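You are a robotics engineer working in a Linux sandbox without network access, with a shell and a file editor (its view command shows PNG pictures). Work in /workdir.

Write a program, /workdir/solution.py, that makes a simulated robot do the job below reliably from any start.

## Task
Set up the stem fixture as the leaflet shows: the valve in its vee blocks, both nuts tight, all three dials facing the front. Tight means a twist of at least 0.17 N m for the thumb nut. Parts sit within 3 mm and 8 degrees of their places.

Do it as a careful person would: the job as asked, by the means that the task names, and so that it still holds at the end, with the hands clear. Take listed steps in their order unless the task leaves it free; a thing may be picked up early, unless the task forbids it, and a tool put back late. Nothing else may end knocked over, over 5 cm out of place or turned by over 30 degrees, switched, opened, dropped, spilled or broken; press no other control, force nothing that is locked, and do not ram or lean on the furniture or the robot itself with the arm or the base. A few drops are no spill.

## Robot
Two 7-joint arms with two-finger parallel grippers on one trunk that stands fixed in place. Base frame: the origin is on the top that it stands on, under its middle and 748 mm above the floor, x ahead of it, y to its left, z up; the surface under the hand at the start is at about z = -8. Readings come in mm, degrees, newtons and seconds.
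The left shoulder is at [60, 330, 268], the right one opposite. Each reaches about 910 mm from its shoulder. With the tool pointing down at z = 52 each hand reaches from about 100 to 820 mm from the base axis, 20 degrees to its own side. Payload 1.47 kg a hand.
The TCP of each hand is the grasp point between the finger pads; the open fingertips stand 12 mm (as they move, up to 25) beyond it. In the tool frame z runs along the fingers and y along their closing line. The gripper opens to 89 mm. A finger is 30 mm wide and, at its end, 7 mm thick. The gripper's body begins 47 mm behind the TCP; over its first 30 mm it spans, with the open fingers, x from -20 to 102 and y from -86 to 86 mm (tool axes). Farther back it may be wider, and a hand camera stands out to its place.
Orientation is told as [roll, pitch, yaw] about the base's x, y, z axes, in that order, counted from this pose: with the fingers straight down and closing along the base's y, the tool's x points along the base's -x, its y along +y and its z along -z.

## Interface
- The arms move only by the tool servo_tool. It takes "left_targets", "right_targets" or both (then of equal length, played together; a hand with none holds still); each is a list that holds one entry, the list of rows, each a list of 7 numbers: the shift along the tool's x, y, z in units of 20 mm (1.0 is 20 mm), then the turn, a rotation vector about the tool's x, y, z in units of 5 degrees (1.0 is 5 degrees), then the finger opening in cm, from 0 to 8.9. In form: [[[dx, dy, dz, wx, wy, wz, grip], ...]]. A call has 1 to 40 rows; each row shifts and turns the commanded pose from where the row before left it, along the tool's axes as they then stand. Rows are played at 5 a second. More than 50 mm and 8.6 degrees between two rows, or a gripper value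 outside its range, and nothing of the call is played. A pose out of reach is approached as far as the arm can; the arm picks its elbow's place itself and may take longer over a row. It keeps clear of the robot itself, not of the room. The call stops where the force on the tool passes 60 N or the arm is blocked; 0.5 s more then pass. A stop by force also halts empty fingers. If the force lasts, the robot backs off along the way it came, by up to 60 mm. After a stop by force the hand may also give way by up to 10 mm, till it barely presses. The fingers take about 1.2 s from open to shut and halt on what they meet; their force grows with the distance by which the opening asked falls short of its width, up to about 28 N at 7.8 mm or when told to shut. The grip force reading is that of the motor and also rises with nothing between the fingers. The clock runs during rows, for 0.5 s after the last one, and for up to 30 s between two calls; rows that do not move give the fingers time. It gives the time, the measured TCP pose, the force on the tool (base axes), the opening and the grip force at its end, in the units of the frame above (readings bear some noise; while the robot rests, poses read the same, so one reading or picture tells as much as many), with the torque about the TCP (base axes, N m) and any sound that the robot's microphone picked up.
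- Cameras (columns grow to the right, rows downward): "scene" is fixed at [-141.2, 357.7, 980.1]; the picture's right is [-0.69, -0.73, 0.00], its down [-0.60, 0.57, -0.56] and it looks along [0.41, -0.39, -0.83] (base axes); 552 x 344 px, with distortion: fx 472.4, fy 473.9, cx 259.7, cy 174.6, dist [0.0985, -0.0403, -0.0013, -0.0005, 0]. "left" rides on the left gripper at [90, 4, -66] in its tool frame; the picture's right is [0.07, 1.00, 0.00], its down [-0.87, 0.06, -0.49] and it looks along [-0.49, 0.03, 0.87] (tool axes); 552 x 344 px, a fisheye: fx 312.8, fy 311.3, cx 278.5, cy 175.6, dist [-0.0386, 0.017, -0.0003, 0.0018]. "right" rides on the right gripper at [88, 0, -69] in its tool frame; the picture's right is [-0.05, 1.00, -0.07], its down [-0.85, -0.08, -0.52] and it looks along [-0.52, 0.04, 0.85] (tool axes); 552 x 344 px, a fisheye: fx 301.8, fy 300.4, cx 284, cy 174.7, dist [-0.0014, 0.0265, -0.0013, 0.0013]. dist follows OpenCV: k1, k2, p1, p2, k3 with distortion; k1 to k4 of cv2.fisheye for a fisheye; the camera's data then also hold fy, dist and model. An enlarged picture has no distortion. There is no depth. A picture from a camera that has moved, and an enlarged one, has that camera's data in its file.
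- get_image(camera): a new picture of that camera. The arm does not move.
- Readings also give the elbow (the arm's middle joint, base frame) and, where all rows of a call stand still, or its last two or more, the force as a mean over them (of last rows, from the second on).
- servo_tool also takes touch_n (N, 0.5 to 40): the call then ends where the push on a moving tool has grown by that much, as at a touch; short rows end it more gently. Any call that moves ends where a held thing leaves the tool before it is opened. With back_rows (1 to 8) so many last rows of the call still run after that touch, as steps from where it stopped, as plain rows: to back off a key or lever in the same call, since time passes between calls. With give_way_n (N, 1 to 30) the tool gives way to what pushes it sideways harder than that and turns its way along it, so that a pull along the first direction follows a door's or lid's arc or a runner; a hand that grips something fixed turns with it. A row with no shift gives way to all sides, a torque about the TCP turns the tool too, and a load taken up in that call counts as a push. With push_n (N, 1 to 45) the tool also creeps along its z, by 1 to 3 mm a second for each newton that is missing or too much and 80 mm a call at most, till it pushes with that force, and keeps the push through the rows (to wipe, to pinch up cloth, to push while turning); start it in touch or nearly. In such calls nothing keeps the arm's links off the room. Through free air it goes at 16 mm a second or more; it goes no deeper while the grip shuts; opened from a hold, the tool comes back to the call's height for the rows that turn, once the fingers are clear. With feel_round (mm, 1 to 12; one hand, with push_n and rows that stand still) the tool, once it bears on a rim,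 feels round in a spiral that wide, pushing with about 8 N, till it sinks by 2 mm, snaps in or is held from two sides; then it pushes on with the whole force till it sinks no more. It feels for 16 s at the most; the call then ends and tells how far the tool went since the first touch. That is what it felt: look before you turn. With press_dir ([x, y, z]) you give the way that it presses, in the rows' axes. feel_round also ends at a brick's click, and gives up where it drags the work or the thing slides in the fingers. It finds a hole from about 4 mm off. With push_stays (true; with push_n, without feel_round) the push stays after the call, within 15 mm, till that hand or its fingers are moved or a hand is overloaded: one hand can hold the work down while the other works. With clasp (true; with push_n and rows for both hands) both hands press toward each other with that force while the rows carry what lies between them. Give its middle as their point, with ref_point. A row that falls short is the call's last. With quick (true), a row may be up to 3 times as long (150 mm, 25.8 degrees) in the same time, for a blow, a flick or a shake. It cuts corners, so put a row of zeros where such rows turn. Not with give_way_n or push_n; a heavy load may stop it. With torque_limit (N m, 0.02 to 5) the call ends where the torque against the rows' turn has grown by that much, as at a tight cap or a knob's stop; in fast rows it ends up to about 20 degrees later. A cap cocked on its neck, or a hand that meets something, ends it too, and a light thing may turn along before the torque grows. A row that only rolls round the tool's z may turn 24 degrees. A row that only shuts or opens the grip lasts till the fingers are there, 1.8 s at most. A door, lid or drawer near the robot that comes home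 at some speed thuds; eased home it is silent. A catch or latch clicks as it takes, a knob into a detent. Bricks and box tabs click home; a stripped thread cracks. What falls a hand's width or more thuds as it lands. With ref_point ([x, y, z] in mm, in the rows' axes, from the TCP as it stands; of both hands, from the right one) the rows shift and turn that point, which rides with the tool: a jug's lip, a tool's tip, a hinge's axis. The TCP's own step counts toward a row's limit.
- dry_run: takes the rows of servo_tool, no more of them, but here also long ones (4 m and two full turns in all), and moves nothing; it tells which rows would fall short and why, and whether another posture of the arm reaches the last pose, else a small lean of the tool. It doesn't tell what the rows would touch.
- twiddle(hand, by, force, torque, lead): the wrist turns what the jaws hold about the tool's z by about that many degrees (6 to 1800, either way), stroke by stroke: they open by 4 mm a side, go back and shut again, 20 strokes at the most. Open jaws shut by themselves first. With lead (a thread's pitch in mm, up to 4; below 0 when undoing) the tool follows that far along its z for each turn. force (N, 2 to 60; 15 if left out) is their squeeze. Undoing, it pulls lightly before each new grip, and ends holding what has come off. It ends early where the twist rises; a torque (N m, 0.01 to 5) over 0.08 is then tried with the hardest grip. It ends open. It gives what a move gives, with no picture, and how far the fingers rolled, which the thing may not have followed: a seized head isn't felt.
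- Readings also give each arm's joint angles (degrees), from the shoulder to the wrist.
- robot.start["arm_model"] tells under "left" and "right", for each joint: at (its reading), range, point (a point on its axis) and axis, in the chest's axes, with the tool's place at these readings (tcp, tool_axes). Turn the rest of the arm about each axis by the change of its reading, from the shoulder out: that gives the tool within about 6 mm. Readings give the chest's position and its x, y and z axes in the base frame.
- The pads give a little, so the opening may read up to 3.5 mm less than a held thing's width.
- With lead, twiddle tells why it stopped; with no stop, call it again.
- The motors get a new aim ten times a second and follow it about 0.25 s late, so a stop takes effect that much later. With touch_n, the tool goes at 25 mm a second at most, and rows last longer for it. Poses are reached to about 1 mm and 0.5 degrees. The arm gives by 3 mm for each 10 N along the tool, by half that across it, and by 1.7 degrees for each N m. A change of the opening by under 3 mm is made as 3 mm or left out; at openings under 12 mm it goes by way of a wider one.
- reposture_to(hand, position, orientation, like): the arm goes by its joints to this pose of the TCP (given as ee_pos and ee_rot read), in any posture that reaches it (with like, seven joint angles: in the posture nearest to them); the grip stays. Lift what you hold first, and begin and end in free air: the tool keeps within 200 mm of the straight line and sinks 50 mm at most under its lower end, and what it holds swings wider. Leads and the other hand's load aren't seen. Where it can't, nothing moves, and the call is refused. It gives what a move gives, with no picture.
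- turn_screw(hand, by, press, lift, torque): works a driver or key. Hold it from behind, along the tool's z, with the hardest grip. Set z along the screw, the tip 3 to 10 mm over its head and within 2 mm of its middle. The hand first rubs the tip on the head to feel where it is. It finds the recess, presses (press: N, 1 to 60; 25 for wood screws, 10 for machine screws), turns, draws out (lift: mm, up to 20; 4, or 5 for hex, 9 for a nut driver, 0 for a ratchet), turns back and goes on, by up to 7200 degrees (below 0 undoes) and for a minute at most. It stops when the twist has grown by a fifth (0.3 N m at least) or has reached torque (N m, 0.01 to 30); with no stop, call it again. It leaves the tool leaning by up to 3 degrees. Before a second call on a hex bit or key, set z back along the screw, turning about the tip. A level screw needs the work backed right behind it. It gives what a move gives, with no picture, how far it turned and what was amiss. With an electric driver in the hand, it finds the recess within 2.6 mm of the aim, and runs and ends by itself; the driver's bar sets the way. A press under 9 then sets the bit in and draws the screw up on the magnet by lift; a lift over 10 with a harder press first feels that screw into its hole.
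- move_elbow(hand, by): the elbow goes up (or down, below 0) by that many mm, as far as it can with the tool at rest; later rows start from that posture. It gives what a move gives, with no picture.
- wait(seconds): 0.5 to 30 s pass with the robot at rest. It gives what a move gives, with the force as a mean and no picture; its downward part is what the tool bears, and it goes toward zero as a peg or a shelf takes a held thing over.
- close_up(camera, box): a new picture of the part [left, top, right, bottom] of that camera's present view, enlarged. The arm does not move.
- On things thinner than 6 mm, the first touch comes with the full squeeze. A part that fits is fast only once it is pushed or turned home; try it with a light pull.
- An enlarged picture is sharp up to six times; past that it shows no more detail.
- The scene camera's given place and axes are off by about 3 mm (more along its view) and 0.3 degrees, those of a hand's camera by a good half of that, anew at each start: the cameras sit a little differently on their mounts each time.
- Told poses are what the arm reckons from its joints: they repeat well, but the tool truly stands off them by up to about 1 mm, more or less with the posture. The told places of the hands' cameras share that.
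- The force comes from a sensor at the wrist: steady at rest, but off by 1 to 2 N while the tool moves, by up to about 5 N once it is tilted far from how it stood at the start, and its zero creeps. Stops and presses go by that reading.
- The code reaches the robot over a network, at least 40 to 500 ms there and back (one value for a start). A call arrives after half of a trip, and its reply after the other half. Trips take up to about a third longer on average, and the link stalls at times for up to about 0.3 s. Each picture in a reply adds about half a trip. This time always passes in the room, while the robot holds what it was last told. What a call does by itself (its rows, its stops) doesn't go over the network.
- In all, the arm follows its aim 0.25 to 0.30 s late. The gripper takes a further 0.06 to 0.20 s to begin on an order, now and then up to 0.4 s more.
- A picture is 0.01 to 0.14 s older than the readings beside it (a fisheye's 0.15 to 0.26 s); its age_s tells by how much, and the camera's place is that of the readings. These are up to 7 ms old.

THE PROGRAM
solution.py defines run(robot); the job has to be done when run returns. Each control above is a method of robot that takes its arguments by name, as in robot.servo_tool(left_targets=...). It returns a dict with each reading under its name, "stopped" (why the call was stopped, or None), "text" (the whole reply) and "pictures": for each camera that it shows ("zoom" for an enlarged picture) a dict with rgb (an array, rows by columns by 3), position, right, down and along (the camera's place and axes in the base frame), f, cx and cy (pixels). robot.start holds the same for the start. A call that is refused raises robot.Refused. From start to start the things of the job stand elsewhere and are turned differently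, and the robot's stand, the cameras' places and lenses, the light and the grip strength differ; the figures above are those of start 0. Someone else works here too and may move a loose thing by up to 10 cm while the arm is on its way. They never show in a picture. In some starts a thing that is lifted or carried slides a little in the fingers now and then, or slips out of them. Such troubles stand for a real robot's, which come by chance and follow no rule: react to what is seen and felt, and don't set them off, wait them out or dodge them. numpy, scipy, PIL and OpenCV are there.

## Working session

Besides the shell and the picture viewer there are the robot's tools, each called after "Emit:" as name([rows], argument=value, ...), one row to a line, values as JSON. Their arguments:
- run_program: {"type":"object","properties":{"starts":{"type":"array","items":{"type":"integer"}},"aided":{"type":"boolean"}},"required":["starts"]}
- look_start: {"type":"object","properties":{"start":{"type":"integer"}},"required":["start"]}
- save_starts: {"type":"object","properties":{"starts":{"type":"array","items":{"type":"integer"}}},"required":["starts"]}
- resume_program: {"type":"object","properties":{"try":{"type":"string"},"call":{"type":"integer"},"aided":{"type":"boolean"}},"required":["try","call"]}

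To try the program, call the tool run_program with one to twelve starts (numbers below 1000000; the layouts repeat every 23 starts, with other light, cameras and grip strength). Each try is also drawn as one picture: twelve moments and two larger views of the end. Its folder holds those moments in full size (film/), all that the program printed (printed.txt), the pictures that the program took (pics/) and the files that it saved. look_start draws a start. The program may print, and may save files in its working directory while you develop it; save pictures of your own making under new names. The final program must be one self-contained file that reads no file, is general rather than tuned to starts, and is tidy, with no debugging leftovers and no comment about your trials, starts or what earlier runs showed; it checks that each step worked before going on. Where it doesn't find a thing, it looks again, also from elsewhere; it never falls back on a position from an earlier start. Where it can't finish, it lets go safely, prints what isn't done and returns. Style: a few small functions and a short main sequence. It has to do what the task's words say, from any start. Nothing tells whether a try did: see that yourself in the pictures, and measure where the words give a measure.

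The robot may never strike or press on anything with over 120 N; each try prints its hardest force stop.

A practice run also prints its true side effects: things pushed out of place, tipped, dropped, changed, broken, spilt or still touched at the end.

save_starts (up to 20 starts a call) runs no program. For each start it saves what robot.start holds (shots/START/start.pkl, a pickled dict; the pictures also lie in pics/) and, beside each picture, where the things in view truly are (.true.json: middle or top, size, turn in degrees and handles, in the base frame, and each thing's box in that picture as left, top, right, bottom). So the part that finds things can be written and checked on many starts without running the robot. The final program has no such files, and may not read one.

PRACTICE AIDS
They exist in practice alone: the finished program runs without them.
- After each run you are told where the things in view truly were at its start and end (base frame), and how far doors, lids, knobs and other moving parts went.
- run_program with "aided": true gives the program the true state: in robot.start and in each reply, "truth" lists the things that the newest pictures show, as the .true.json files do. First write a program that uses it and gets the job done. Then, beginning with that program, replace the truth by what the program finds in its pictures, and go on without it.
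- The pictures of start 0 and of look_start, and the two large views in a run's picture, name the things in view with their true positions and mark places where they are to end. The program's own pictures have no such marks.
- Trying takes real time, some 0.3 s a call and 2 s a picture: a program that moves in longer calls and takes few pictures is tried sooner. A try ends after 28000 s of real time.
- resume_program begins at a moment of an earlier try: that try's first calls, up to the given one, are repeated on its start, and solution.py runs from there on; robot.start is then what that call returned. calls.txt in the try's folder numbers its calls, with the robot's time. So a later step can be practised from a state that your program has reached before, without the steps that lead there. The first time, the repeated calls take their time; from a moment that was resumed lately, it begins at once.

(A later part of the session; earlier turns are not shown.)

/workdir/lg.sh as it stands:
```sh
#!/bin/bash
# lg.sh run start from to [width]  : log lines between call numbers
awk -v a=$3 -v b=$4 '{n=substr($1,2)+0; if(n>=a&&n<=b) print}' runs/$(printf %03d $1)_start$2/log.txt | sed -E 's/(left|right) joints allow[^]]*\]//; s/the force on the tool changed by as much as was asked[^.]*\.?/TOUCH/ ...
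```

```bash
cd /workdir && cat src/e_arm.py src/f_bench.py
```

```text
# ---------------------------------------------------------------- obstacles

class Relief:
    """The height of the highest thing over each spot, also with everything widened by each of the MARGINS."""
    CELL, CORNER, SIZE, MARGINS = 1.5, np.array([-300, -1000]), np.array([960, 1340]), (1, 3, 8)

    def __init__(self, things, floor):
        self.floor, heights = floor, np.full(self.SIZE, floor, np.float32)
        for thing in things:
            for corners, planes in zip(thing.shape.solids, thing.shape.planes):
                self.raise_to(heights, apply(thing.pose, corners), planes @ inv(thing.pose))
        self.maps = [cv2.dilate(heights, cv2.getStructuringElement(cv2.MORPH_ELLIPSE, (2 * m + 1,) * 2))
                     for m in self.MARGINS]

    def raise_to(self, heights, corners, planes):
        cells = np.round((corners[:, :2] - self.CORNER) / self.CELL).astype(np.int32)
        low, high = np.clip([cells.min(0), cells.max(0)], 0, self.SIZE - 1)
        shadow = np.zeros(high - low + 1, np.uint8)
        cv2.fillConvexPoly(shadow, cv2.convexHull(np.int32(cells - low)[:, ::-1].copy()), 1)
        cells, roof = np.argwhere(shadow) + low, planes[planes[:, 2] > .05]
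        top = (-((cells * self.CELL + self.CORNER) @ roof[:, :2].T + roof[:, 3]) / roof[:, 2]).min(1)
        heights[tuple(cells.T)] = np.maximum(heights[tuple(cells.T)], top)

    def headroom(self, poses, points):
        """For each margin and pose: how far the points, carried by that pose, stay above everything."""
        room, points = np.zeros((3, len(poses))), np.float32(np.c_[points, np.ones(len(points))].T)
        for first in range(0, len(poses), 100):
            placed = np.float32(poses[first:first + 100, :3]) @ points
            i, j = (np.int32(placed[:, k] / self.CELL + float(.5 - self.CORNER[k] / self.CELL)).clip(0, self.SIZE[k] - 1)
                    for k in (0, 1))
            cells = i * self.SIZE[1] + j
            room[:, first:first + 100] = [(placed[:, 2] - heights.take(cells)).min(1) for heights in self.maps]
        return room

    def crowding(self, poses, points):
        """A cost for each pose that grows as the points come near things, and is infinite if they touch."""
        tight, near, wide = self.headroom(poses, points)
        return np.where(tight < 1.2, np.inf, 1.5 * (near < 1.2) + .3 * (wide < 1.2) + .6 * ramp(near, 4, 1.2))


def robot_body(shoulders):
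    """The columns of the arms and the mast between them."""
    solids = [lathe([(56, -10), (50, 60)]), box([-90, 80], [-28, 28], [60, 102]),
              np.vstack([ring(20, 100), ring(20, 700, shift(-220, 0, 0))])]
    for x, y, _ in shoulders:
        solids += [lathe([(67, 0), (66, 14)], shift(x, y, 0)), lathe([(50, 0), (52, 330)], shift(x, y, 0))]
    return Thing('robot', Shape([('dark', solid) for solid in solids]), SAME, True)


# ---------------------------------------------------------------- the hands

DOWN, WIDE_OPEN = UPSIDE_DOWN, 88.
UPPER_ARM, FOREARM, WRIST = 298., 351., -247 * Z
NEAR_TABLE = box(range(100, 400, 6), range(-380, 381, 6), [0])


class Mishap(Exception):
    """A step did not go as planned."""


def fingertip(opening):
    """How far the fingertips stand beyond the TCP."""
    return np.sqrt(55 ** 2 - (opening / 2 - 9) ** 2) - 30


@lru_cache(64)
def fingers(narrow, wide):
    """The room that the fingers take up between two openings."""
    inner, outer, tip = narrow / 2, wide / 2, max(fingertip(narrow), fingertip(wide))
    knuckle = (inner + 3, tip - 42), (outer + 18, tip - 41), (min(outer + 62, 86), tip - 68), (86, -77), (12, -77)
    solids = [box([-15.5, 15.5], [inner, outer + 7], [tip - 44, tip]),
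              box([-8, 8], [inner + 7, outer + 13], [tip - 44, tip - 8]),
              np.array([(x, y, z) for x in (-15, 15) for y, z in knuckle])]
    return Shape([('dark', solid * [1, side, 1]) for solid in solids for side in (-1, 1)])


def between(a, b, step, degrees=7.8):
    """Poses on the straight way from a to b, without a."""
    rotation = rotation_vector(inv(a) @ b)
    count = int(max(distance(a, b) / step, norm(rotation) / degrees)) + 1
    return [moved_to(a @ turn(rotation * t), a[:3, 3] * (1 - t) + b[:3, 3] * t) for t in np.arange(1, count + 1) / count]


class Hand:
    def __init__(self, robot, side):
        self.robot, self.side, self.outward = robot, side, 1 if side == 'left' else -1
        self.read(robot.start)
        self.opening, self.lens = self.width, robot.start['pictures'][side]
        self.mount = inv(self.pose) @ camera_pose(self.lens)
        self.mount_error, self.table_colour, self.snags, self.obstacles = SAME, None, [], []
        self.berth, self.cramped = self.pose, True
        self.shoulder = np.add(robot.start['chest position'], robot.start['arm_model'][side]['point'][0])
        camera = box([-18, 22], [-22, 22], [-36, 17]) + self.mount[:3, 3]
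        self.body = Shape([('dark', np.vstack([box([-22, 22], [-60, 60], [-47]), box([-40, 40], [-62, 62], [-95, -150])])),
                           ('dark', camera), ('dark', np.vstack([camera[::2], box([35], [-12, 12], [-110, -150])])),
                           ('dark', lathe([(48, -150), (52, -290)], sides=12))])

    @property
    def parked(self):
        return distance(self.pose, self.berth) < 10

    def read(self, reply, aim=None):
        """Takes in a reply's readings; aim is the pose that the arm was told to end in, if that is known."""
        self.reply, self.width, self.still = reply, reply[f'{self.side}_grip_width'], False
        tilt = Rotation.from_euler('xyz', reply[f'{self.side}_ee_rot'], degrees=True).as_rotvec(degrees=True)
        self.aim = self.pose = shift(*reply[f'{self.side}_ee_pos']) @ turn(tilt) @ DOWN
        self.roll = reply[f'{self.side}_joint angles'][6] * self.outward
        if aim is not None and not reply['stopped'] and distance(aim, self.pose) < 2:
            error = inv(aim) @ self.pose
            self.aim = aim @ nudge(.3 * np.r_[error[:3, 3], rotation_vector(error)])

    def rows(self, poses):
        steps = inv([self.aim, *poses[:-1]]) @ poses
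        return np.c_[steps[:, :3, 3] / 20, rotation_vector(steps) / 5, np.full(len(steps), self.opening / 10)].tolist()

    def play(self, poses, **options):
        """Moves through the poses; tells whether it got through."""
        for stage in np.array_split(poses, (len(poses) + 39) // 40):
            self.read(self.robot.servo_tool(**{f'{self.side}_targets': [self.rows(stage)]}, **options), stage[-1])
            if self.reply['stopped'] or ('out of reach' in self.reply['text'] and distance(self.pose, stage[-1]) > 6):
                return False
        return True

    def move(self, pose, step=40., **options):
        return self.play(between(self.aim, pose, step), **options)

    def rise(self, height, step=25., **options):
        return self.move(shift(0, 0, height) @ self.aim, step, **options)

    def settle(self):
        if not self.still:
            self.read(self.robot.wait(seconds=.5), self.aim)
            self.still = True

    def grip(self, opening):
        self.opening = opening
        self.play([self.aim])

    def raise_elbow(self):
        """Brings the elbow back up if it has sagged far to a side or, near a wall, at all outward."""
        reach = apply(self.pose, WRIST) - self.shoulder
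        normal = np.cross(reach, self.reply[f'{self.side}_elbow'] - self.shoulder)
        if angle(normal, np.cross(reach, Z)) > (5 if self.cramped and normal[2] * self.outward > 0 else 32):
            with suppress(self.robot.Refused):
                self.read(self.robot.move_elbow(hand=self.side, by=300), self.aim)

    def reaches(self, poses):
        """Asks the robot whether the arm can follow these poses from where it is."""
        chosen = np.unique(np.linspace(0, len(poses) - 1, 40).round().astype(int))
        try:
            reply = self.robot.dry_run(**{f'{self.side}_targets': [self.rows(np.array(poses)[chosen])]})
        except self.robot.Refused:
            return False
        return 'every row is in reach' in reply['text']

    def skin(self, narrow, wide):
        return np.vstack([fingers(round(narrow), round(wide)).skin, self.body.skin])

    def posture(self, poses):
        """Bearing from the shoulder, lean from straight down and wrist roll (0: camera outward) of tool poses."""
        heading = bearing(poses[:, :3, 3] - 200 * poses[:, :3, 2] - self.shoulder)
        local = Rotation.from_euler('z', -heading, degrees=True).as_matrix() @ poses[:, :3, :3]
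        lean = unit(np.cross(-Z, local[:, :, 2])) * angle(-Z, local[:, :, 2])[:, None]
        return heading, lean, bearing(Rotation.from_rotvec(-lean, degrees=True).apply(local[:, :, 0].copy()))

    def elbow_room(self, wrists):
        """How far the forearm, which bows outward, stays from the obstacles if the elbow is up."""
        reach = wrists - self.shoulder
        aside = unit(np.cross(Z, reach))
        reach -= 76 * np.cross(aside, Z)
        length = norm(reach, axis=1, keepdims=True)
        along = np.clip((length ** 2 + UPPER_ARM ** 2 - FOREARM ** 2) / (2 * length), -UPPER_ARM, UPPER_ARM)
        elbow = unit(reach) * along + np.cross(unit(reach), aside) * np.sqrt(UPPER_ARM ** 2 - along ** 2)
        points = [wrists] + [self.shoulder + elbow + t * (reach - elbow) + 65 * self.outward * aside for t in (0, .5, 1)]
        gaps = [thing.shape.outside(apply(inv(thing.pose), p)) for thing in self.obstacles for p in points]
        return np.min(gaps, 0) if gaps else np.inf

    def strain(self, poses):
        """A cost for each tool pose that grows toward the arm's limits and near poses that gave trouble."""
        _, lean, roll = self.posture(poses)
        wrist = apply_each(poses, WRIST)
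        stretch, out = norm(wrist - self.shoulder, axis=1), norm((wrist - self.shoulder)[:, :2], axis=1)
        to_other = norm(([wrist, poses[:, :3, 3]] - self.shoulder * [1, -1, 1])[..., :2], axis=2).min(0)
        tilt, room = norm(lean, axis=1), self.elbow_room(wrist)
        cost = (stretch / 1500 + 3 * ramp(stretch, 640, 730) + 3 * ramp(out, 260, 130) + 3 * ramp(to_other, 280, 170)
                + (tilt / 50) ** 2 + .3 * (tilt > 3) + (roll / 200) ** 2 + 2 * ramp(abs(roll) + abs(lean[:, 0]), 140, 200)
                + 3 * ramp(room, 90, 50))
        for snag in self.snags:
            cost += (2 * np.exp(-(((poses - snag) / [.7, .7, .35, 70]) ** 2).sum((1, 2)))
                     + .8 * np.exp(-(norm(wrist - apply(snag, -247 * Z), axis=1) / 60) ** 2))
        return np.where((stretch > 730) | (stretch < 185) | (out < 120) | (tilt > 68) | (room < 50), np.inf, cost)

    def route(self, start, roll, goal, relief, skin):
        """Poses that lead from above start to above goal over everything, or None."""
        ends = np.array([start, goal])
        headings, leans, rolls = self.posture(ends)
        rolls[0] += 360 * round((roll - rolls[0]) / 360)
        offsets = ends[:, :3, 3] - self.shoulder
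        ends = np.c_[headings, leans, rolls, bearing(offsets), norm(offsets[:, :2], axis=1), offsets[:, 2]]
        count = int(max(distance(start, goal) / 30, norm(np.diff(leans, axis=0)) / 5, np.ptp(headings + rolls) / 6.5)) + 1
        poses = np.array([shift(*self.shoulder + apply(turn(v[5] * Z), [v[6], 0, v[7]]))
                          @ turn(v[0] * Z) @ turn(v[1:4]) @ turn((v[4] + 180) * Z) @ DOWN
                          for v in np.linspace(*ends, 3 * count + 1)])
        tight, _, wide = relief.headroom(poses, skin)
        over_floor = (poses[:, 2, :3] @ skin.T).min(1) + poses[:, 2, 3] - relief.floor
        needed = poses[:, 2, 3] + np.maximum(22 - np.maximum(wide, tight - 90), 68 - over_floor).clip(0)
        needed = sliding_window_view(np.pad(needed, 3, 'edge'), 7).max(1)
        poses[:, 2, 3] = np.minimum(np.maximum.accumulate(needed), np.maximum.accumulate(needed[::-1])[::-1])
        return list(poses[::3]) if needed.max() < max(560, ends[:, 7].max() + self.shoulder[2] + 1) else None

    def follow(self, poses):
        steps = [pose for a, b in zip([self.aim] + poses, poses) for pose in between(a, b, 46)]
        if not self.play(steps):
            raise Mishap(self.reply['stopped'] or 'the arm fell short')

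    def picture(self, point, radius):
        """An enlarged picture of the ball about a point, in multiples of the table's colour, without the fingers."""
        local = apply(inv(self.pose @ self.mount), point)
        middle = [self.lens['cx'], self.lens['cy']] + unit(local[:2]) * np.radians(angle(local, Z)) * self.lens['f']
        half, size = max(22, self.lens['f'] * np.arctan(radius / norm(local))), np.array(self.lens['rgb'].shape[1::-1])
        window = np.r_[np.clip(middle - half, 0, size - 40), np.clip(middle + half, 40, size)]
        shot = self.robot.close_up(camera=self.side, box=window.astype(int).tolist())['pictures']['zoom']
        view = View(None, camera_pose(shot) @ self.mount_error, shot['f'], (shot['cx'], shot['cy']), side=self.side)
        tool = camera_pose(shot) @ inv(self.mount)
        apart = round(self.width) + 9 * (self.opening == 0)
        own = fingers(apart, apart).solids + self.body.solids[:1]
        free = covered(view, [apply(tool, solid) for solid in own], shot['rgb'].shape[:2], 3) == 0
        if self.table_colour is None:
            self.table_colour = commonest_colour(sample(shot['rgb'], view.project(NEAR_TABLE)))
        view.image = np.dstack([shot['rgb'] / self.table_colour, free]).astype(np.float32)
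        return view


def camera_pose(shot):
    axes = Rotation.from_matrix(np.c_[shot['right'], shot['down'], shot['along']])
    return shift(*shot['position']) @ turn(axes.as_rotvec(degrees=True))


def commonest_colour(colours):
    logs = np.log(colours[colours.min(1) > 30] + 1.)
    hues = logs[:, [0, 2]] - logs[:, [1]]
    alike = norm(hues - hues[::60, None], axis=2) < .06
    return np.exp(np.median(logs[alike[alike.sum(1).argmax()]], 0))


# ---------------------------------------------------------------- the bench: what is known of it, and getting about

SIGHT_LINES = np.array([Z] + [apply(spin @ turn(lean * Y), Z) for lean in (16, 32, 48) for spin in spins(10)])
BERTHS = [(swung, 290, 60) for swung in (70, 55)] + [(swung, 230, 340) for swung in (40, 20, 0, -15, -30)]


class Bench:
    def __init__(self, robot):
        self.hands = [Hand(robot, side) for side in ('left', 'right')]
        self.things = [robot_body([hand.shoulder for hand in self.hands])]
        self.things += [Thing('foot', shape_of('foot', 1.), shift(*hand.shoulder[:2], 0), True) for hand in self.hands]
        self.floor, self.scale, self.lost, self.false_finds = -8., 1., [], []
        self.random = np.random.default_rng(0)

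    def named(self, *names):
        return [thing for thing in self.things if thing.name in names]

    def loose(self, *names):
        return [thing for thing in self.named(*names or COUNTS) if not thing.fixed]

    def lacks(self, name):
        return len(self.named(name)) < COUNTS[name]

    @property
    def plate(self):
        return self.named('plate')[0]

    def forget(self, part):
        self.things.remove(part)
        self.lost.append(part)

    def doubt(self, name, pose):
        """How much speaks against a find: all such parts are known, or a like find there has proved false."""
        return .15 * (not self.lacks(name)) + .08 * sum(old.name == name and distance(old.pose, pose) < 15
                                                        for old in self.false_finds)

    def relief(self, *without):
        return Relief([thing for thing in self.things if thing not in without], self.floor)

    def travel(self, hand, goal, relief, load=()):
        """Takes a hand over everything to a pose; tells whether the arm could."""
        if not load:
            hand.raise_elbow()
        hand.opening = 0 if load else WIDE_OPEN
        skin = np.vstack([hand.skin(hand.width, max(hand.width, hand.opening)), *load])
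        way = hand.route(hand.pose, hand.roll, goal, relief, skin)
        if not way or not hand.reaches(way + [goal]):
            hand.snags.append(goal)
            return False
        while hand.cramped and len(way) > 5:
            hand.follow(way[:5])
            hand.raise_elbow()
            del way[:5]
        hand.follow(way + [goal])
        hand.raise_elbow()
        return True

    def share_room(self):
        """Gives each arm a berth to wait in, out at its side or else high up, and the things to keep its links off."""
        wall = self.named('wall')[0]
        for hand, other in zip(self.hands, self.hands[::-1]):
            berths = np.array([shift(*hand.shoulder) @ turn(swung * hand.outward * Z) @ shift(out, 0, up)
                               @ turn(100 * hand.outward * Z) @ DOWN for swung, out, up in BERTHS])
            clear = self.relief().headroom(berths, lathe([(100, -30), (170, 0)]))[0] > 0
            hand.berth = berths[clear.argmax() if clear.any() else -1]
            hand.cramped = wall.shape.outside(apply(inv(wall.pose), [hand.shoulder]))[0] < 400
            other.obstacles = self.named('wall', 'leaflet') + [Thing('hand', shape_of('hand', 1.), hand.berth)]

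    def park(self, hand):
        if not hand.parked and not self.travel(hand, hand.berth, self.relief()):
            raise Mishap(f'the {hand.side} arm cannot get out of the way')

    def make_room(self, hand):
        self.park(self.hands[hand is self.hands[0]])

    def screened(self, point, eyes):
        """For each eye: whether the robot or the leaflet hides a point from it."""
        return np.any([hidden(thing, eyes, point) for thing in self.named('robot', 'leaflet')], 0)

    def picture(self, hand, point, radius):
        hand.settle()
        view = hand.picture(point, radius)
        view.screens = self.named('robot', 'leaflet')
        return view

    def aim(self, point, away, direction=Z, hands=None):
        """Brings a camera to look at a point from about that direction; gives the hand that carries it."""
        lines = apply(swing(Z, direction), SIGHT_LINES)
        lines = list(lines[~self.screened(point, point + away * lines)])
        relief, options = self.relief(), {}
        for hand in hands or self.hands:
            held = spins(18) @ DOWN @ turn(20 * Y) @ shift(*-hand.mount[:3, 3])
            poses = np.vstack([shift(*point + away * line) @ swing(Z, line) @ held for line in lines or [Z]])
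            costs = ((angle(apply_each(poses, hand.mount[:3, 3]) - point, direction) / 28) ** 2 + .5 * hand.parked
                     + abs(hand.posture(poses)[2] - hand.roll) / 300)
            clear = relief.headroom(poses, 1.25 * hand.skin(88, 88)[::3])[2] > 25
            options[hand] = poses, np.where(clear, costs, np.inf)
        for _ in range(8):
            totals = {hand: costs + hand.strain(poses) for hand, (poses, costs) in options.items()}
            hand = min(totals, key=lambda h: totals[h].min())
            if np.isfinite(totals[hand].min()):
                self.make_room(hand)
                if self.travel(hand, options[hand][0][totals[hand].argmin()], relief):
                    return hand
        raise Mishap('no camera can be brought to look there')

    def look(self, point, radius, away, direction=Z, hands=None):
        return self.picture(self.aim(point, away, direction, hands), point, radius)
```

```bash
cd /workdir && cat src/h_plan.py src/b_kit.py
```

```text
# ---------------------------------------------------------------- choosing a hand and a grip

PLAY = 9.  # how much wider than a part the fingers open


@dataclass
class Plan:
    """A hand takes a part of that width at the tool pose pick and lets it go at place."""
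    cost: float = np.inf
    part: Thing = None
    hand: Hand = None
    width: float = 0.
    pick: np.ndarray = None
    place: np.ndarray = None

    @property
    def goal(self):
        return self.place @ inv(self.pick) @ self.part.pose


@lru_cache
def grips(name, scale):
    """For each way to grip a part: its width, tool poses in the part's frame and their costs."""
    ways, corners = [], shape_of(name, scale).corners
    options = box(np.arange(0, 360, 7.5), [-10, -5, 0, 5, 10], [-7, -3, 0, 2.5, 5, 8, 12])
    for frame, width, across, along, cost in GRIPS[name]:
        frame, tip = moved_to(frame, frame[:3, 3] * scale), fingertip(width * scale)
        tools = np.array([frame @ turn(pitch * Y) @ DOWN @ shift(off, 0, depth - tip) for pitch, off, depth in options])
        patch = apply(frame, box(np.linspace(-across, across, 7), [0], np.linspace(-along, along, 7)) * scale)
        inside = np.array([apply_each(inv(tools), point) for point in patch])
        held = ramp(np.minimum(15.5 - abs(inside[..., 0]), tip - inside[..., 2]), 0, 4).mean(0)
        proud = corners[abs(apply(inv(frame), corners)[:, 1]) > width * scale / 2 + .5][::4]
        for corner in proud:
            spot = apply_each(inv(tools), corner)
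            held[(abs(spot[:, 0]) < 17) & (spot[:, 2] < tip + 1.5)] = 0
        costs = cost + 2.5 * ramp(held, .7, .1) ** 2 + (options[:, 1] / 18) ** 2 + options[:, 2] / 200
        ways.append((width * scale, tools[held > .17], costs[held > .17]))
    return ways


def plan_move(bench, part, goals, goal_costs):
    """The cheapest way to take a part to one of the goals in one go."""
    relief, best = bench.relief(part), Plan()
    starts = part.pose @ symmetries(part.name)
    for lean, (width, tools, costs) in product((5, 68), grips(part.name, bench.scale)):
        picks, places = starts[:, None] @ tools, goals[:, None] @ tools
        steep = [poses[..., 2, 2] < -np.cos(np.radians(lean)) for poses in (picks, places)]
        usable = steep[0].any(0) & steep[1].any(0) & (costs + .5 + (lean > 5) < best.cost)
        if not usable.any():
            continue
        pick_costs, place_costs = (handling_costs(bench, relief, poses, chosen & usable, width)
                                   for poses, chosen in zip((picks, places), steep))
        place_costs += np.reshape(goal_costs, (-1, 1))
        for hand, own in zip(bench.hands, pick_costs):
            eyes = apply_each(picks[np.isfinite(own)], hand.mount[:3, 3]) + 70 * Z
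            own[np.isfinite(own)] += 3 * bench.screened(part.middle, eyes)
        totals = costs + pick_costs.min(1) + place_costs.min(1) + [[.15 * hand.parked] for hand in bench.hands]
        h, k = np.unravel_index(totals.argmin(), totals.shape)
        if totals[h, k] < best.cost:
            best = Plan(totals[h, k], part, bench.hands[h], width,
                        picks[pick_costs[h, :, k].argmin(), k], places[place_costs[h, :, k].argmin(), k])
    return best


def handling_costs(bench, relief, poses, chosen, width):
    """For each hand and each of the chosen tool poses: the cost of opening or shutting the fingers there."""
    costs = np.full((2, *chosen.shape), np.inf)
    costs[:, chosen] = [hand.strain(poses[chosen]) for hand in bench.hands]
    chosen = np.isfinite(costs).any(0)
    jaws = fingers(round(width), round(width + PLAY)).skin
    costs[:, chosen] += relief.crowding(poses[chosen], jaws)
    for hand, own in zip(bench.hands, costs):
        chosen = np.isfinite(own)
        own[chosen] += np.where(relief.headroom(poses[chosen], hand.body.skin[::3])[2] > 4, 0, np.inf)
    return costs


def free_spot(bench, part):
    """A clear spot of the table that both hands reach well, away from where a part lies."""
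    spots = box(range(160, 620, 20), range(-500, 501, 20), [bench.floor])
    spots = spots[in_work_area(bench, spots, -50)]
    relief, poses = bench.relief(part), np.array([shift(*spot) for spot in spots])
    costs = sum(ramp(abs(norm((spots - hand.shoulder)[:, :2], axis=1) - 430), 50, 500) for hand in bench.hands)
    for radius, weight in ((10, 9), (30, 9), (50, 3), (70, .6), (100, .2)):
        costs += weight * (relief.headroom(poses, ring(radius, 1))[2] < 0)
    costs += 2 * ramp(bench.plate.shape.outside(apply(inv(bench.plate.pose), spots)), 110, 50)
    return spots[(costs + (norm(spots - part.middle, axis=1) < 60)).argmin()]


def plan_aside(bench, part):
    """The cheapest way to lay a part on a clear spot, if possible in a handier way."""
    spot, rolls = free_spot(bench, part), spins(2) if part.name in ROUND else symmetries(part.name)
    gaps = (0, 4, 14) if part.name in ('nut', 'bush') else (0,)
    choices = list(product(enumerate(RESTS[part.name]), spins(12), rolls, gaps))
    goals = [laid(part.shape, spin @ rest @ roll, spot + gap * Z) for (_, rest), spin, roll, gap in choices]
    costs = [20 * rank * (part.name not in ('dial', 'valve')) + gap / 2 for (rank, _), _, _, gap in choices]
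    return plan_move(bench, part, np.array(goals), costs)


def plan_shove(bench, part):
    """The cheapest way to push a part, or just its lower end, some way toward a clear spot with shut fingers."""
    reliefs, plans = [bench.relief()] + 3 * [bench.relief(part)], [Plan()]
    wanted = unit((free_spot(bench, part) - part.middle) * [1, 1, 0])
    tips = np.vstack([shift(0, 0, 3 + lean / 4) @ spins(24) @ turn(lean * Y) @ DOWN @ shift(0, 0, -fingertip(0))
                      for lean in (0, 20, 40, 50)])
    for hand, veer, run_up, end in product(bench.hands, range(-105, 106, 15), (25, 35, 50, 90), (0, .7)):
        spot = level_at(bench, apply(part.pose, end * part.shape.corners[:, 2].min() * Z))
        way = apply(turn(veer * Z), wanted)
        path = [shift(*spot + gone * way) @ tips for gone in np.linspace(-run_up, 30, 4)]
        blocked = reliefs[1].headroom(np.array([shift(*40 * way + 3 * Z) @ part.pose]), part.shape.skin)[0] < 0
        costs = hand.strain(path[0]) + hand.strain(path[-1]) + abs(veer) / 60 + 3 * end + 6 * blocked
        for relief, poses in zip(reliefs, path):
            costs[costs < np.inf] += relief.crowding(poses[costs < np.inf], hand.skin(0, 0))
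        plans.append(Plan(costs.min(), part, hand, 0, path[0][costs.argmin()], path[-1][costs.argmin()]))
    return min(plans, key=lambda plan: plan.cost)


def plan_turn(bench, part, degrees):
    """The cheapest way to turn a part at its place about its own axis."""
    height, width = np.multiply(TURNING_GRIPS[part.name], bench.scale)
    picks = part.pose @ shift(0, 0, height + fingertip(width)) @ spins(24 if part.name in ROUND else 2) @ DOWN
    places, plans = picks @ turn(-degrees * Z), [Plan()]
    for hand in bench.hands:
        costs = hand.strain(picks) + hand.strain(places) + .15 * hand.parked
        plans.append(Plan(costs.min(), part, hand, width, picks[costs.argmin()], places[costs.argmin()]))
    return min(plans, key=lambda plan: plan.cost)


def rehearsed(bench, planner, *arguments):
    """The planner's cheapest plan that the robot says the arm can follow."""
    for _ in range(12):
        plan = planner(bench, *arguments)
        if not plan.hand:
            break
        bench.make_room(plan.hand)
        plan.hand.raise_elbow()
        hand, relief, way = plan.hand, bench.relief(plan.part), [plan.hand.aim]
        load = apply(inv(plan.pick) @ plan.part.pose, plan.part.shape.corners)
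        for goal, roll in ((plan.pick, hand.roll), (plan.place, 0)):
            leg = hand.route(way[-1], roll, goal, relief, load) or []
            way += leg[::len(leg) // 16 + 1] + leg[-1:] + [goal]
            if not leg or not hand.reaches(way):
                hand.snags.append(goal)
                break
        else:
            return plan
    return Plan()


# ---------------------------------------------------------------- the kit, at scale 1
# The plate's x runs to the right and its y to the back as seen from the front, the side with the label.
# A dial's z runs up its stem and it faces along its -y. The valve's head lies along its z.

PLATE_TOP, PIN_TOP, STOP_PIN_TOP, STUD_TOP = 19., 29.7, 42.3, 97.3
STUDS, STOP_PINS, VEE_PINS, GAUGE_HOLES = (-105., 105.), (-78.9, 67.7), (-43., 43.), (0., -43., 43.)
BRIDGE_TOP = PLATE_TOP + 49.7 + 11.4
SAME, ON_SIDE, UPSIDE_DOWN, LEANING = np.eye(4), turn(90 * Y), turn(180 * Y), turn(60 * X)


def ring(radius, height, pose=SAME):
    return lathe([(radius, height)], pose)


def pin(x, y, radius, top, chamfer):
    return 'steel', lathe([(radius, PLATE_TOP), (radius, top - chamfer), (radius - chamfer, top)], shift(x, y, 0), 16)


def rod(*profile):
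    return 'steel', lathe(profile, sides=16)


def vee_half(side):
    section = (0, -15.8), (19.6, -15.8), (19.6, 15.8), (9.1, 15.8), (0, 6.8)
    return 'blue', np.array([(x, side * y, z) for x in (-9.4, 9.4) for y, z in section])


DRAWINGS = {
    'plate': ([('iron', np.vstack([box([-126.6, 126.6], [-47, 47], [5.5, 17.1]),
                                   box([-124.7, 124.7], [-45.1, 45.1], [PLATE_TOP])]))]
              + [pin(x, 0, 3.7, STUD_TOP, .9) for x in STUDS] + [pin(x, 0, 3.7, STOP_PIN_TOP, .6) for x in STOP_PINS]
              + [pin(x, y, 2.25, PIN_TOP, .6) for x in VEE_PINS for y in (-12.15, 12.15)]
              + [('dark', lathe([(4.4, 0), (4.4, 22)], shift(x, y, 0), 12))
                 for x in (-116.4, 116.4) for y in (-36.6, 36.6)],
              [np.array([[-42, -47, 6.5], [42, -47, 6.5], [42, -47, 15], [-42, -47, 15]])]),
    'tray': ([('wood', box([-102.5, 102.5], [-106, 106], [0, 7.5])), ('wood', box([-94, 94], [53, 79.7], [7.5, 47]))]
             + [('wood', lathe([(2.8, 7.5), (2.8, 15)], shift(x, -13.5, 0), 12)) for x in (-70.3, 0, 70.3)]
             + [('wood', np.array([(x + dx, -74.2 + side * y, z) for dx in (-5, 5)
                                   for y, z in ((0, 7.5), (13, 7.5), (13, 33), (9.5, 33), (0, 23.5))]))
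                for x in (-40, 46) for side in (-1, 1)],
             [ring(4.7, 47, shift(x, 66.2, 0)) for x in (-70.3, 0, 70.3)]),
    'leaflet': ([('paper', np.vstack([apply(LEANING, box([-202, 202], [0, 289], [0])), box([-190, 190], [190], [0])]))], []),
    'foot': ([('iron', box([-86.5, 82.5], [-68.5, 68.5], [-8, 0]))], []),
    'hand': ([('dark', lathe([(100, 25), (100, -330)], sides=12))], []),
    'wall': ([('paper', box([-1200, 1200], [255, 700], [0, 1500]))], []),
    'vee block': ([vee_half(-1), vee_half(1)], [ring(3.9, 15.8, shift(0, y, 0) @ UPSIDE_DOWN) for y in (-12.15, 12.15)]),
    'end stop': ([('steel', lathe([(9.4, -18.65), (9.4, 17.5), (8.3, 18.65)]))],
                 [ring(9.4, z * side, pose) for z, side, pose in ((5.9, 1, SAME), (7.3, -1, UPSIDE_DOWN))]
                 + [ring(5.3, 18.65, UPSIDE_DOWN)]),
    'valve': ([('green', lathe([(3.1, 1.2), (3.1, 10)], sides=16)), rod((3, -63), (3, 1.2)), rod((3, 10), (3, 49)),
               rod((3, 49), (7.3, 56.2)), ('steel', lathe([(7.3, 56.2), (15.8, 61.2), (15.8, 63)]))],
              [ring(3.1, z * side, pose) for z in (1.2, 10) for side, pose in ((1, SAME), (-1, UPSIDE_DOWN))]),
    'pillar': ([('dark', lathe([(8.7, -24.85), (9.2, -24.35), (9.2, 24.35), (8.7, 24.85)]))],
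               [ring(5.35, 24.85, pose) for pose in (SAME, UPSIDE_DOWN)]),
    'bridge': ([('red', box([-118.4, 118.4], [-14.8, 14.8], [-5.7, 5.7]))],
               [ring(5.4 if x in STUDS else 7.8, 5.7, shift(x, 0, 0) @ pose)
                for x in STUDS + GAUGE_HOLES for pose in (SAME, UPSIDE_DOWN)]),
    'nut': ([('steel', lathe([(12, -1.9), (11.5, 7.15)])), ('steel', lathe([(7.8, -7.15), (7.8, -1.9)]))],
            [ring(5, 7.15, pose) for pose in (SAME, UPSIDE_DOWN)]),
    'bush': ([('brass', lathe([(10.3, 1.7), (10.3, 9), (9.8, 9.5)])), ('brass', lathe([(6.3, -9.5), (6.4, 1.7)]))],
             [ring(5.4, 9.5), ring(4.3, 9.5, UPSIDE_DOWN)]),
    'dial': ([('case', lathe([(17.65, -8.8), (17.65, 5.5)], turn(90 * X))),
              ('face', lathe([(18.9, 5.5), (18.9, 7.9), (17.9, 8.9)], turn(90 * X))),
              rod((2.9, 17), (2.9, 25.2)), rod((6.4, -17.6), (6.4, -22.2)),
              rod((3.65, -22.2), (3.65, -43), (1.7, -46)), rod((1.7, -46), (1.7, -57.5), (.8, -60))],
             [ring(1.9, 8.9, turn(90 * X)), np.array([[.6, -8.9, 2], [.5, -8.9, 15], [-.5, -8.9, 15], [-.6, -8.9, 2]])]),
}
COUNTS = {'vee block': 2, 'end stop': 2, 'valve': 1, 'pillar': 2, 'bridge': 1, 'nut': 2, 'bush': 3, 'dial': 3}
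SMALL = 'vee block', 'bush', 'nut', 'end stop', 'pillar', 'dial'
ROUND, SUPPORTS = ('end stop', 'valve', 'pillar', 'nut', 'bush'), ('plate', 'tray')

# The ways in which a part can lie, from the handiest to the least handy.
RESTS = {
    'vee block': [SAME, ON_SIDE, turn(90 * X), UPSIDE_DOWN],
    'end stop': [SAME, ON_SIDE, UPSIDE_DOWN],
    'valve': [turn(84 * Y), ON_SIDE, UPSIDE_DOWN],
    'pillar': [SAME, ON_SIDE],
    'bridge': [SAME, turn(90 * X)],
    'nut': [SAME, ON_SIDE, UPSIDE_DOWN, turn(52 * Y)],
    'bush': [SAME, ON_SIDE, UPSIDE_DOWN, turn(71 * Y)],
    'dial': [turn(75 * Y), turn(75 * Y) @ turn(180 * Z), turn(-90 * X), turn(90 * X)],
}

# Where a part can be gripped: a frame between the pads with its y along the closing line, the width,
# the half sizes of the patch that a pad can touch (along the frame's x and z), and the cost of choosing that grip.
ACROSS, ENDWISE = turn(90 * Z), turn(90 * X) @ spins(2)
GRIPS = {
    'vee block': [(ACROSS, 18.8, 15, 15, 0), (SAME, 39.2, 9, 15, .1)] + [(frame, 31.6, 9, 15, 3) for frame in ENDWISE],
    'end stop': [(SAME, 18.9, 0, 18, 0)] + [(frame, 37.3, 6, 6, 3) for frame in ENDWISE],
    'valve': [(shift(0, 0, z), 7, 0, 13, abs(z - 6) / 40) for z in (-6, 6, 16, 28)],
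    'pillar': [(SAME, 18.4, 0, 24, 0), (ENDWISE[0], 49.7, 6, 6, 3)],
    'bridge': [(shift(x, 0, 0), 29.6, 15, 5.5, abs(x) / 30) for x in (-44, -22, 0, 22, 44)],
    'nut': [(shift(0, 0, 2.6), 23.6, 0, 4.5, 0)] + [(frame, 14.3, 6, 6, 3) for frame in ENDWISE],
    'bush': [(shift(0, 0, 5.5), 20.4, 0, 3.8, 0), (shift(0, 0, -3.9), 12.7, 0, 5.5, .3)]
            + [(frame, 19, 5, 5, 3) for frame in ENDWISE],
    'dial': [(spin, 17.8, 11, 15, 0) for spin in spins(2)]
            + [(spin @ turn(skew * Y) @ ACROSS, 37.5, 8.8, 0, .2 + abs(skew) / 40)
               for skew in (0, -30, 30) for spin in spins(2)]
            + [(shift(0, 0, -40) @ spin, 7.4, 0, 3, 4) for spin in spins(12)],
}

# For turning a part at its place from straight above: the height of the fingertips on it, and its width there.
TURNING_GRIPS = {'nut': (-2.4, 23.6), 'dial': (13, 17.8)}


@lru_cache
def shape_of(name, scale):
    return Shape(*DRAWINGS[name], scale)


def symmetries(name):
    """The turns that leave a part looking the same."""
    turns = spins(24 if name in ROUND else 1 if name == 'dial' else 2)
    return np.vstack([turns, turns @ UPSIDE_DOWN]) if name in ('pillar', 'bridge') else turns


def resting_turns(name, handy):
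    """The orientations in which to look for a part: the usual ones or the others."""
    rests = RESTS[name][:1] if handy else RESTS[name][1:]
    if name == 'dial':
        rests = RESTS[name] if handy else [SAME] + [turn(lean * Y) @ spin for lean in (70, 100) for spin in spins(8)]
    count, span = (15, 180) if name in ('vee block', 'pillar') else (30, 360)
    return [spin @ rest for rest in rests for spin in spins(1 if name in ROUND and abs(rest[2, 2]) > .99 else count, span)]
```

```bash
cd /workdir && J=1 ./lg.sh 21 34 371 480 250 | grep -vE 'refine|plan_move| err | pic |track' | head -120
```

```text
[371] check_seat [pillar(681.3 -43.5 40.2|x26 z0/-50)] -> None
[371] STEP 7 bridge 0
[371] free_spot [bush(695.2 -147.7 6.4|x-1 z0/-19)] -> [260. 0. -3.]
[371] free_spot [bush(710.0 40.0 6.4|x-2 z0/1)] -> [260. 0. -3.]
[371] free_spot [dial(668.1 98.8 15.2|x-78 z75/88)] -> [260. 0. -3.]
[371] free_spot [dial(609.5 -115.2 6.8|x-133 z87/137)] -> [260. 0. -3.]
[373] . r 29 [160.2 -602.4 327.5] [0 0 -170] F [0.5 0.5 0.5] w 88.5 J [-48 -39 -15 133 -10 85 -69] 
[374] . l move_elbow {'by': 300} [282.7 270.2 608.1] [0 0 85] F [1.1 0. -0.1] w 87.9 J [55 -20 -20 64 -10 135 -66] left hand out of reach, approached as far as the arm can: row 1
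[377] . l move_elbow {'by': 300} [282.7 270.2 608.1] [0 0 85] F [1. 0.1 -0.1] w 87.9 J [55 -20 -20 64 -10 135 -66] left hand out of reach, approached as far as the arm can: row 1
[379] . l 5 [288.6 247. 524.6] [0 0 102] F [1.2 0. -0.2] w 87.9 J [49 -32 -14 93 -9 118 -46] 
[380] . l move_elbow {'by': 300} [288.6 247. 524.5] [0 0 102] F [1.1 0. 0. ] w 87.9 J [49 -32 -14 93 -9 118 -46] left hand out of reach, approached as far as the arm can: row 1
[381] . l 5 [292.6 219.6 400.8] [0 0 119] F [0.9 0. -0.2] w 87.9 J [43 -41 -10 122 -7 98 -26] the left forearm leant on something, up to 14 N @5 the arm was blocked; the commanded pose is now the measured one
[381] MISHAP @5 the arm was blocked; the commanded pose is now the measured one
[381] free_spot [bush(695.2 -147.7 6.4|x-1 z0/-19)] -> [260. 0. -3.]
[381] free_spot [bush(710.0 40.0 6.4|x-2 z0/1)] -> [260. 0. -3.]
[381] free_spot [dial(668.1 98.8 15.2|x-78 z75/88)] -> [260. 0. -3.]
[381] free_spot [dial(609.5 -115.2 6.8|x-133 z87/137)] -> [260. 0. -3.]
[382] . l move_elbow {'by': 300} [292.6 219.6 401.2] [0 0 119] F [0.7 -0.1 -0.2] w 87.9 J [43 -41 -10 122 -7 98 -26] left hand out of reach, approached as far as the arm can: row 1
[385] . l move_elbow {'by': 300} [292.6 219.6 401.1] [0 0 119] F [0.8 -0.1 0.1] w 87.9 J [43 -41 -10 122 -7 98 -26] left hand out of reach, approached as far as the arm can: row 1
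[387] . l 5 [293.9 209.5 383.4] [0 0 125] F [1. 0. -0.3] w 87.9 J [41 -40 -8 125 -6 95 -20] the left forearm leant on something, up to 26 N @5 the arm was blocked; the commanded pose is now the measured one
[387] MISHAP @5 the arm was blocked; the commanded pose is now the measured one
[387] free_spot [bush(695.2 -147.7 6.4|x-1 z0/-19)] -> [260. 0. -3.]
[387] free_spot [bush(710.0 40.0 6.4|x-2 z0/1)] -> [260. 0. -3.]
[387] free_spot [dial(668.1 98.8 15.2|x-78 z75/88)] -> [260. 0. -3.]
[387] free_spot [dial(609.5 -115.2 6.8|x-133 z87/137)] -> [260. 0. -3.]
[388] . l move_elbow {'by': 300} [293.7 209.5 383.3] [0 0 125] F [1. 0.2 -0.2] w 87.9 J [41 -40 -8 125 -6 95 -20] left hand out of reach, approached as far as the arm can: row 1
[391] . l move_elbow {'by': 300} [293.7 209.5 383.3] [0 0 125] F [0.9 0.2 -0.2] w 87.9 J [41 -40 -8 125 -6 95 -20] left hand out of reach, approached as far as the arm can: row 1
[393] . l 5 [293.4 188.8 299. ] [0 0 139] F [1.1 0.1 -0.1] w 87.9 J [37 -41 -4 140 -3 81 -6] 
[394] . l 5 [289.9 161.3 158.9] [0 0 156] F [0.7 0. -0.2] w 87.9 J [34 -33 2 158 1 54 11] the left forearm leant on something, up to 24 N
[395] . l 3 [288.4 149.7 75.3] [0 0 163] F [0.8 0.2 0. ] w 87.9 J [33 -18 6 164 3 34 19] 
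[397] confirm [bridge(289.6 149.5 2.7|x163 z0/-128) [v74]] -> None
[398] . l 1 [288.2 149.9 75.4] [0 0 163] F [1.1 0.1 -0.3] w 38.4 J [33 -18 6 164 3 34 19] 
[399] . l 1 [289.5 149.2 70.6] [0 0 162] F [1.1 0. -0.1] w 38.4 J [33 -17 6 164 3 33 19] 
[400] . l 12 {'touch_n': 4} [289.8 148.9 24.7] [0 0 162] F [0.9 0.1 0. ] w 38.4 J [32 -6 6 165 2 21 20] 
[401] . l 1 [289.9 148.8 25. ] [0 0 163] F [0.7 0.1 0.3] w 29.7 J [32 -6 6 165 2 21 20] 
[402] . l 3 [289.2 148.9 45.2] [0 0 163] F [1.2 -0.1 -1.7] w 29.7 J [33 -11 6 165 3 26 20] 
[404] . l 6 [384.3 83.2 93.4] [0 0 167] F [1.2 0.2 -1.8] w 29.7 J [33 1 4 140 0 39 25] 
[405] . l 5 [503.7 7.3 141.1] [0 0 173] F [0.8 -0.1 -2.3] w 29.7 J [33 20 4 106 -1 54 30] 
[406] . l 4 [579.4 -37.2 138.1] [0 0 176] F [1. 0.1 -2. ] w 29.7 J [34 37 3 80 -2 63 33] 
[408] in_hand [[1.39 bridge(579.3 -36.6 114.1|x176 z0/-166) left 29.19 (289.6 149.5 24.9|x-17 z180/52) (578.0 -36.7 92.6|x-4 z180/130)] v75 (-0.6 -0.5 22.3|x-180 z180/0)] -> (-0.1 -0.4 23.9|x-180 z180/138)
[408] drift [-0.1 -0.1 -0. ] 0.00
[409] . l 1 [577.7 -37. 136.9] [0 0 176] F [1.4 0. -1.8] w 29.7 J [33 37 3 80 -2 63 33] 
[410] . l 19 {'touch_n': 3.5} [578.9 -37.2 103.7] [0 0 176] F [2.5 -0.3 -2. ] w 29.7 J [33 40 3 82 -2 59 33] @15 TOUCH
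[411] . l 3 {'push_n': 10, 'feel_round': 3, 'press_dir': [0.0, -0.0, 1.0]} [579. -38.1 95.7] [0 0 176] F [0.7 0.1 -0.1] w 29.7 J [34 40 3 82 -2 58 33] the left tool went since the first touch: [-0.2, -0.4, -0.1] @3 it sank and bears again, or is held
[411] work_home [[1.39 bridge(579.3 -36.6 114.1|x176 z0/-166) left 29.19 (289.6 149.5 24.9|x-17 z180/52) (578.0 -36.7 92.6|x-4 z180/130)] (-0.1 -0.4 23.9|x-180 z180/138) (578.1 -37.2 94.3|x-4 z180/-142)] -> True
[412] . l 1 [579. -38. 95.7] [0 0 176] F [0.9 0.2 -0.2] w 38.4 J [34 40 3 82 -2 58 33] 
[413] . l 5 [579. -38.6 150.5] [0 0 176] F [0.8 0. -0.2] w 38.4 J [34 37 3 78 -2 65 33] 
[414] . l 1 [579.3 -38.5 150.3] [0 0 176] F [0.8 0. -0.1] w 87.6 J [34 37 3 78 -2 65 33] 
[416] check_seat [bridge(578.0 -36.7 70.4|x176 z0/-50)] -> None
[416] STEP 8 nut -105.0
[420] . l 5 [466.1 -25.7 130.8] [0 0 161] F [0.8 0. 0.2] w 87.6 J [35 20 7 108 -3 52 25] 
[421] . l 5 [338.5 17.7 96.5] [0 0 142] F [0.9 -0.1 -0.2] w 87.6 J [36 2 13 138 -1 39 12] 
[422] . l 3 [291.9 40.9 77.1] [0 0 135] F [1. 0.1 -0.1] w 87.6 J [37 -3 14 149 1 34 6] 
[424] small nut True [0.57 (292.6 41.2 4.3|x0 z0/-34)]
[424] small nut False [0.36 (290.8 43.4 11.7|x-48 z64/-45)]
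[424] confirm [nut(292.6 41.2 4.3|x0 z0/-27) [v77]] -> None
[425] . l 1 [291.6 41.4 76.9] [0 0 135] F [0.9 0.2 -0.2] w 32.5 J [37 -3 14 149 1 34 6] 
[426] . l 1 [292.4 41.7 71.7] [0 0 135] F [0.7 0.3 -0.2] w 32.5 J [37 -2 14 149 1 33 6] 
[427] . l 12 {'touch_n': 4} [292. 41.5 26.5] [0 0 135] F [0.7 0.1 -0.2] w 32.5 J [37 6 14 150 -4 24 9] 
[428] . l 1 [292.4 41.3 26.8] [0 0 135] F [1.1 0. -0.1] w 23.5 J [37 6 14 150 -4 24 9] 
[429] . l 3 [292.2 41. 47. ] [0 0 135] F [0.7 -0.1 -0.4] w 23.5 J [36 2 15 150 -2 28 7] 
[431] . l 6 [379.7 -1. 103.5] [0 0 141] F [0.5 0.2 -0.3] w 0.0 J [34 9 12 128 -3 43 9] @6 the held thing left the tool; the commanded pose is now the measured one
[431] MISHAP @6 the held thing left the tool; the commanded pose is now the measured one
[432] . l 1 [379.8 -1. 103.7] [0 0 141] F [0.6 0.1 -0.2] w 0.0 J [34 9 12 129 -3 43 9] 
[434] . l 5 [395.2 -11.6 248.3] [1 2 141] F [0.3 0.3 -0.6] w 88.5 J [32 0 13 114 1 64 6] 
[435] . l 5 [410.2 -22.9 335.1] [1 4 140] F [0.6 0.3 0. ] w 88.5 J [32 0 13 100 0 76 5] 
[438] small nut True [0.50 (328.4 46.2 4.1|x-1 z0/-45)]
[438] small nut False [0.44 (326.9 47.8 4.0|x179 z180/-80)]
[438] note_small [v79 [327.8 42.1 15. ] 0.50] -> 0.50 cpu 1.5
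[442] . l 5 [376.1 4.3 257.7] [1 3 138] F [0.8 0.1 -0.2] w 88.5 J [32 -6 13 119 2 64 2] 
[443] . l 5 [335.9 38.5 128. ] [0 0 134] F [0.8 0.3 0. ] w 88.5 J [32 -5 14 140 2 44 0] 
[444] . l 2 [327.5 45.7 76.6] [0 0 134] F [0.6 0. 0.1] w 88.5 J [32 1 14 145 0 35 0] 
[446] small nut True [0.48 (328.9 45.8 4.1|x-2 z0/-5)]
[446] small nut False [0.46 (326.5 48.2 4.1|x179 z180/-140)]
[446] confirm [nut(328.9 45.8 4.1|x-2 z0/-23) [v80]] -> None
[447] . l 1 [327.5 45.7 76.8] [0 0 134] F [0.6 0.2 -0.1] w 32.8 J [32 1 14 145 0 35 0] 
[448] . l 1 [329.8 45.9 71.9] [0 0 134] F [1.1 0.2 -0.2] w 32.8 J [32 2 14 144 0 34 0] 
[449] . l 12 {'touch_n': 4} [329.1 46.1 26.5] [0 0 134] F [0.9 0. -0.4] w 32.8 J [32 9 13 145 -5 26 3] 
[450] . l 1 [329.1 46.2 26.6] [0 0 134] F [0.7 0. -0.3] w 23.2 J [32 9 13 145 -5 26 4] 
[451] . l 3 [329.2 46.2 46.3] [0 0 134] F [0.8 0.2 -0.6] w 23.2 J [32 6 14 145 -2 29 2] 
[453] . l 6 [410.1 0.3 122.3] [0 0 141] F [0.8 0.1 -0.9] w 23.2 J [31 10 13 123 -3 47 6] 
[454] . l 4 [474.6 -29.8 138.4] [0 0 147] F [0.8 -0.1 -0.8] w 23.2 J [31 20 11 106 -5 54 11] 
[456] in_hand [[0.96 nut(474.7 -30.0 115.4|x11 z0/88) left 23.27 (328.9 45.8 26.6|x-46 z180/161) (474.7 -29.9 112.7|x-34 z180/130)] v81 (0.2 0.4 22.5|x-45 z180/90)] -> (0.1 0.1 23.0|x-45 z180/14)
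[456] drift [-0.1 0.1 0. ] -0.02
[457] . l 1 [474.7 -29.8 138.3] [0 0 147] F [0.8 0.1 -0.6] w 23.2 J [31 21 11 106 -5 54 11] 
[458] . l 12 {'touch_n': 3.5} [475.1 -30.8 122. ] [0 0 147] F [0.6 0.3 0.1] w 23.2 J [31 22 11 106 -6 52 11] @9 TOUCH
[459] . l 24 {'push_n': 7, 'press_dir': [0.0, 0.0, 1.0]} [476.8 -31.3 112.5] [0 0 146] F [3. -1.5 5.5] w 23.2 J [31 23 11 107 -6 50 12] 
[459] work_home [[0.96 nut(474.7 -30.0 115.4|x11 z0/88) left 23.27 (328.9 45.8 26.6|x-46 z180/161) (474.7 -29.9 112.7|x-34 z180/130)] (0.1 0.1 23.0|x-45 z180/14) (474.6 -29.5 113.3|x-33 z180/-47)] -> True
[460] . l 1 [476.7 -31.3 112.3] [0 0 146] F [0.7 -0.1 -0.4] w 31.9 J [31 23 11 107 -6 50 12] 
[461] . l 5 [474.7 -30.1 162.8] [0 0 146] F [0.6 0.1 -0.4] w 31.9 J [30 19 12 104 -5 58 11] 
[462] . l 1 [474.8 -30.1 162.4] [0 0 146] F [0.7 0. -0.4] w 87.6 J [30 19 12 104 -5 58 11] 
[466] . l 5 [444.8 -66.7 224.6] [-17 -9 124] F [0.8 -0.2 -0.3] w 87.6 J [42 23 14 88 -23 79 4] 
[467] . l move_elbow {'by': 300} [444.6 -67.1 225. ] [-17 -9 124] F [0.6 -0.2 -0.2] w 87.6 J [42 23 14 88 -23 79 4] left hand out of reach, approached as far as the arm can: row 1
[468] . l 3 [436.5 -76.2 224.6] [-21 -13 118] F [0.6 -0.1 -0.1] w 87.6 J [44 25 15 86 -28 82 2] 
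[469] . l move_elbow {'by': 300} [436.6 -76.2 224.6] [-21 -12 118] F [0.7 -0.2 -0.1] w 87.6 J [44 25 15 86 -28 82 2] left hand out of reach, approached as far as the arm can: row 1
[472] . l move_elbow {'by': 300} [436.6 -76.2 224.6] [-21 -13 118] F [0.5 -0.3 -0.1] w 87.6 J [44 25 15 86 -28 82 2] left hand out of reach, approached as far as the arm can: row 1
[474] . l 5 [439.1 -52. 223.7] [-14 1 141] F [0.7 -0.2 0. ] w 87.6 J [39 15 13 100 -18 69 20] 
[475] . l 5 [440.7 -22. 223.9] [2 9 174] F [0.9 -0.3 -0.2] w 87.6 J [35 4 10 116 -5 53 41] 
[476] . l 5 [439.9 7.1 223.1] [20 2 -154] F [0.6 -0.3 -0.2] w 87.6 J [31 -6 7 131 12 37 56] 
[477] . l 4 [439. 24. 222.1] [27 -8 -137] F [0.8 -0.3 -0.1] w 87.6 J [31 -10 5 138 27 29 60] 
[479] MISHAP the nut does not sit at its place
```

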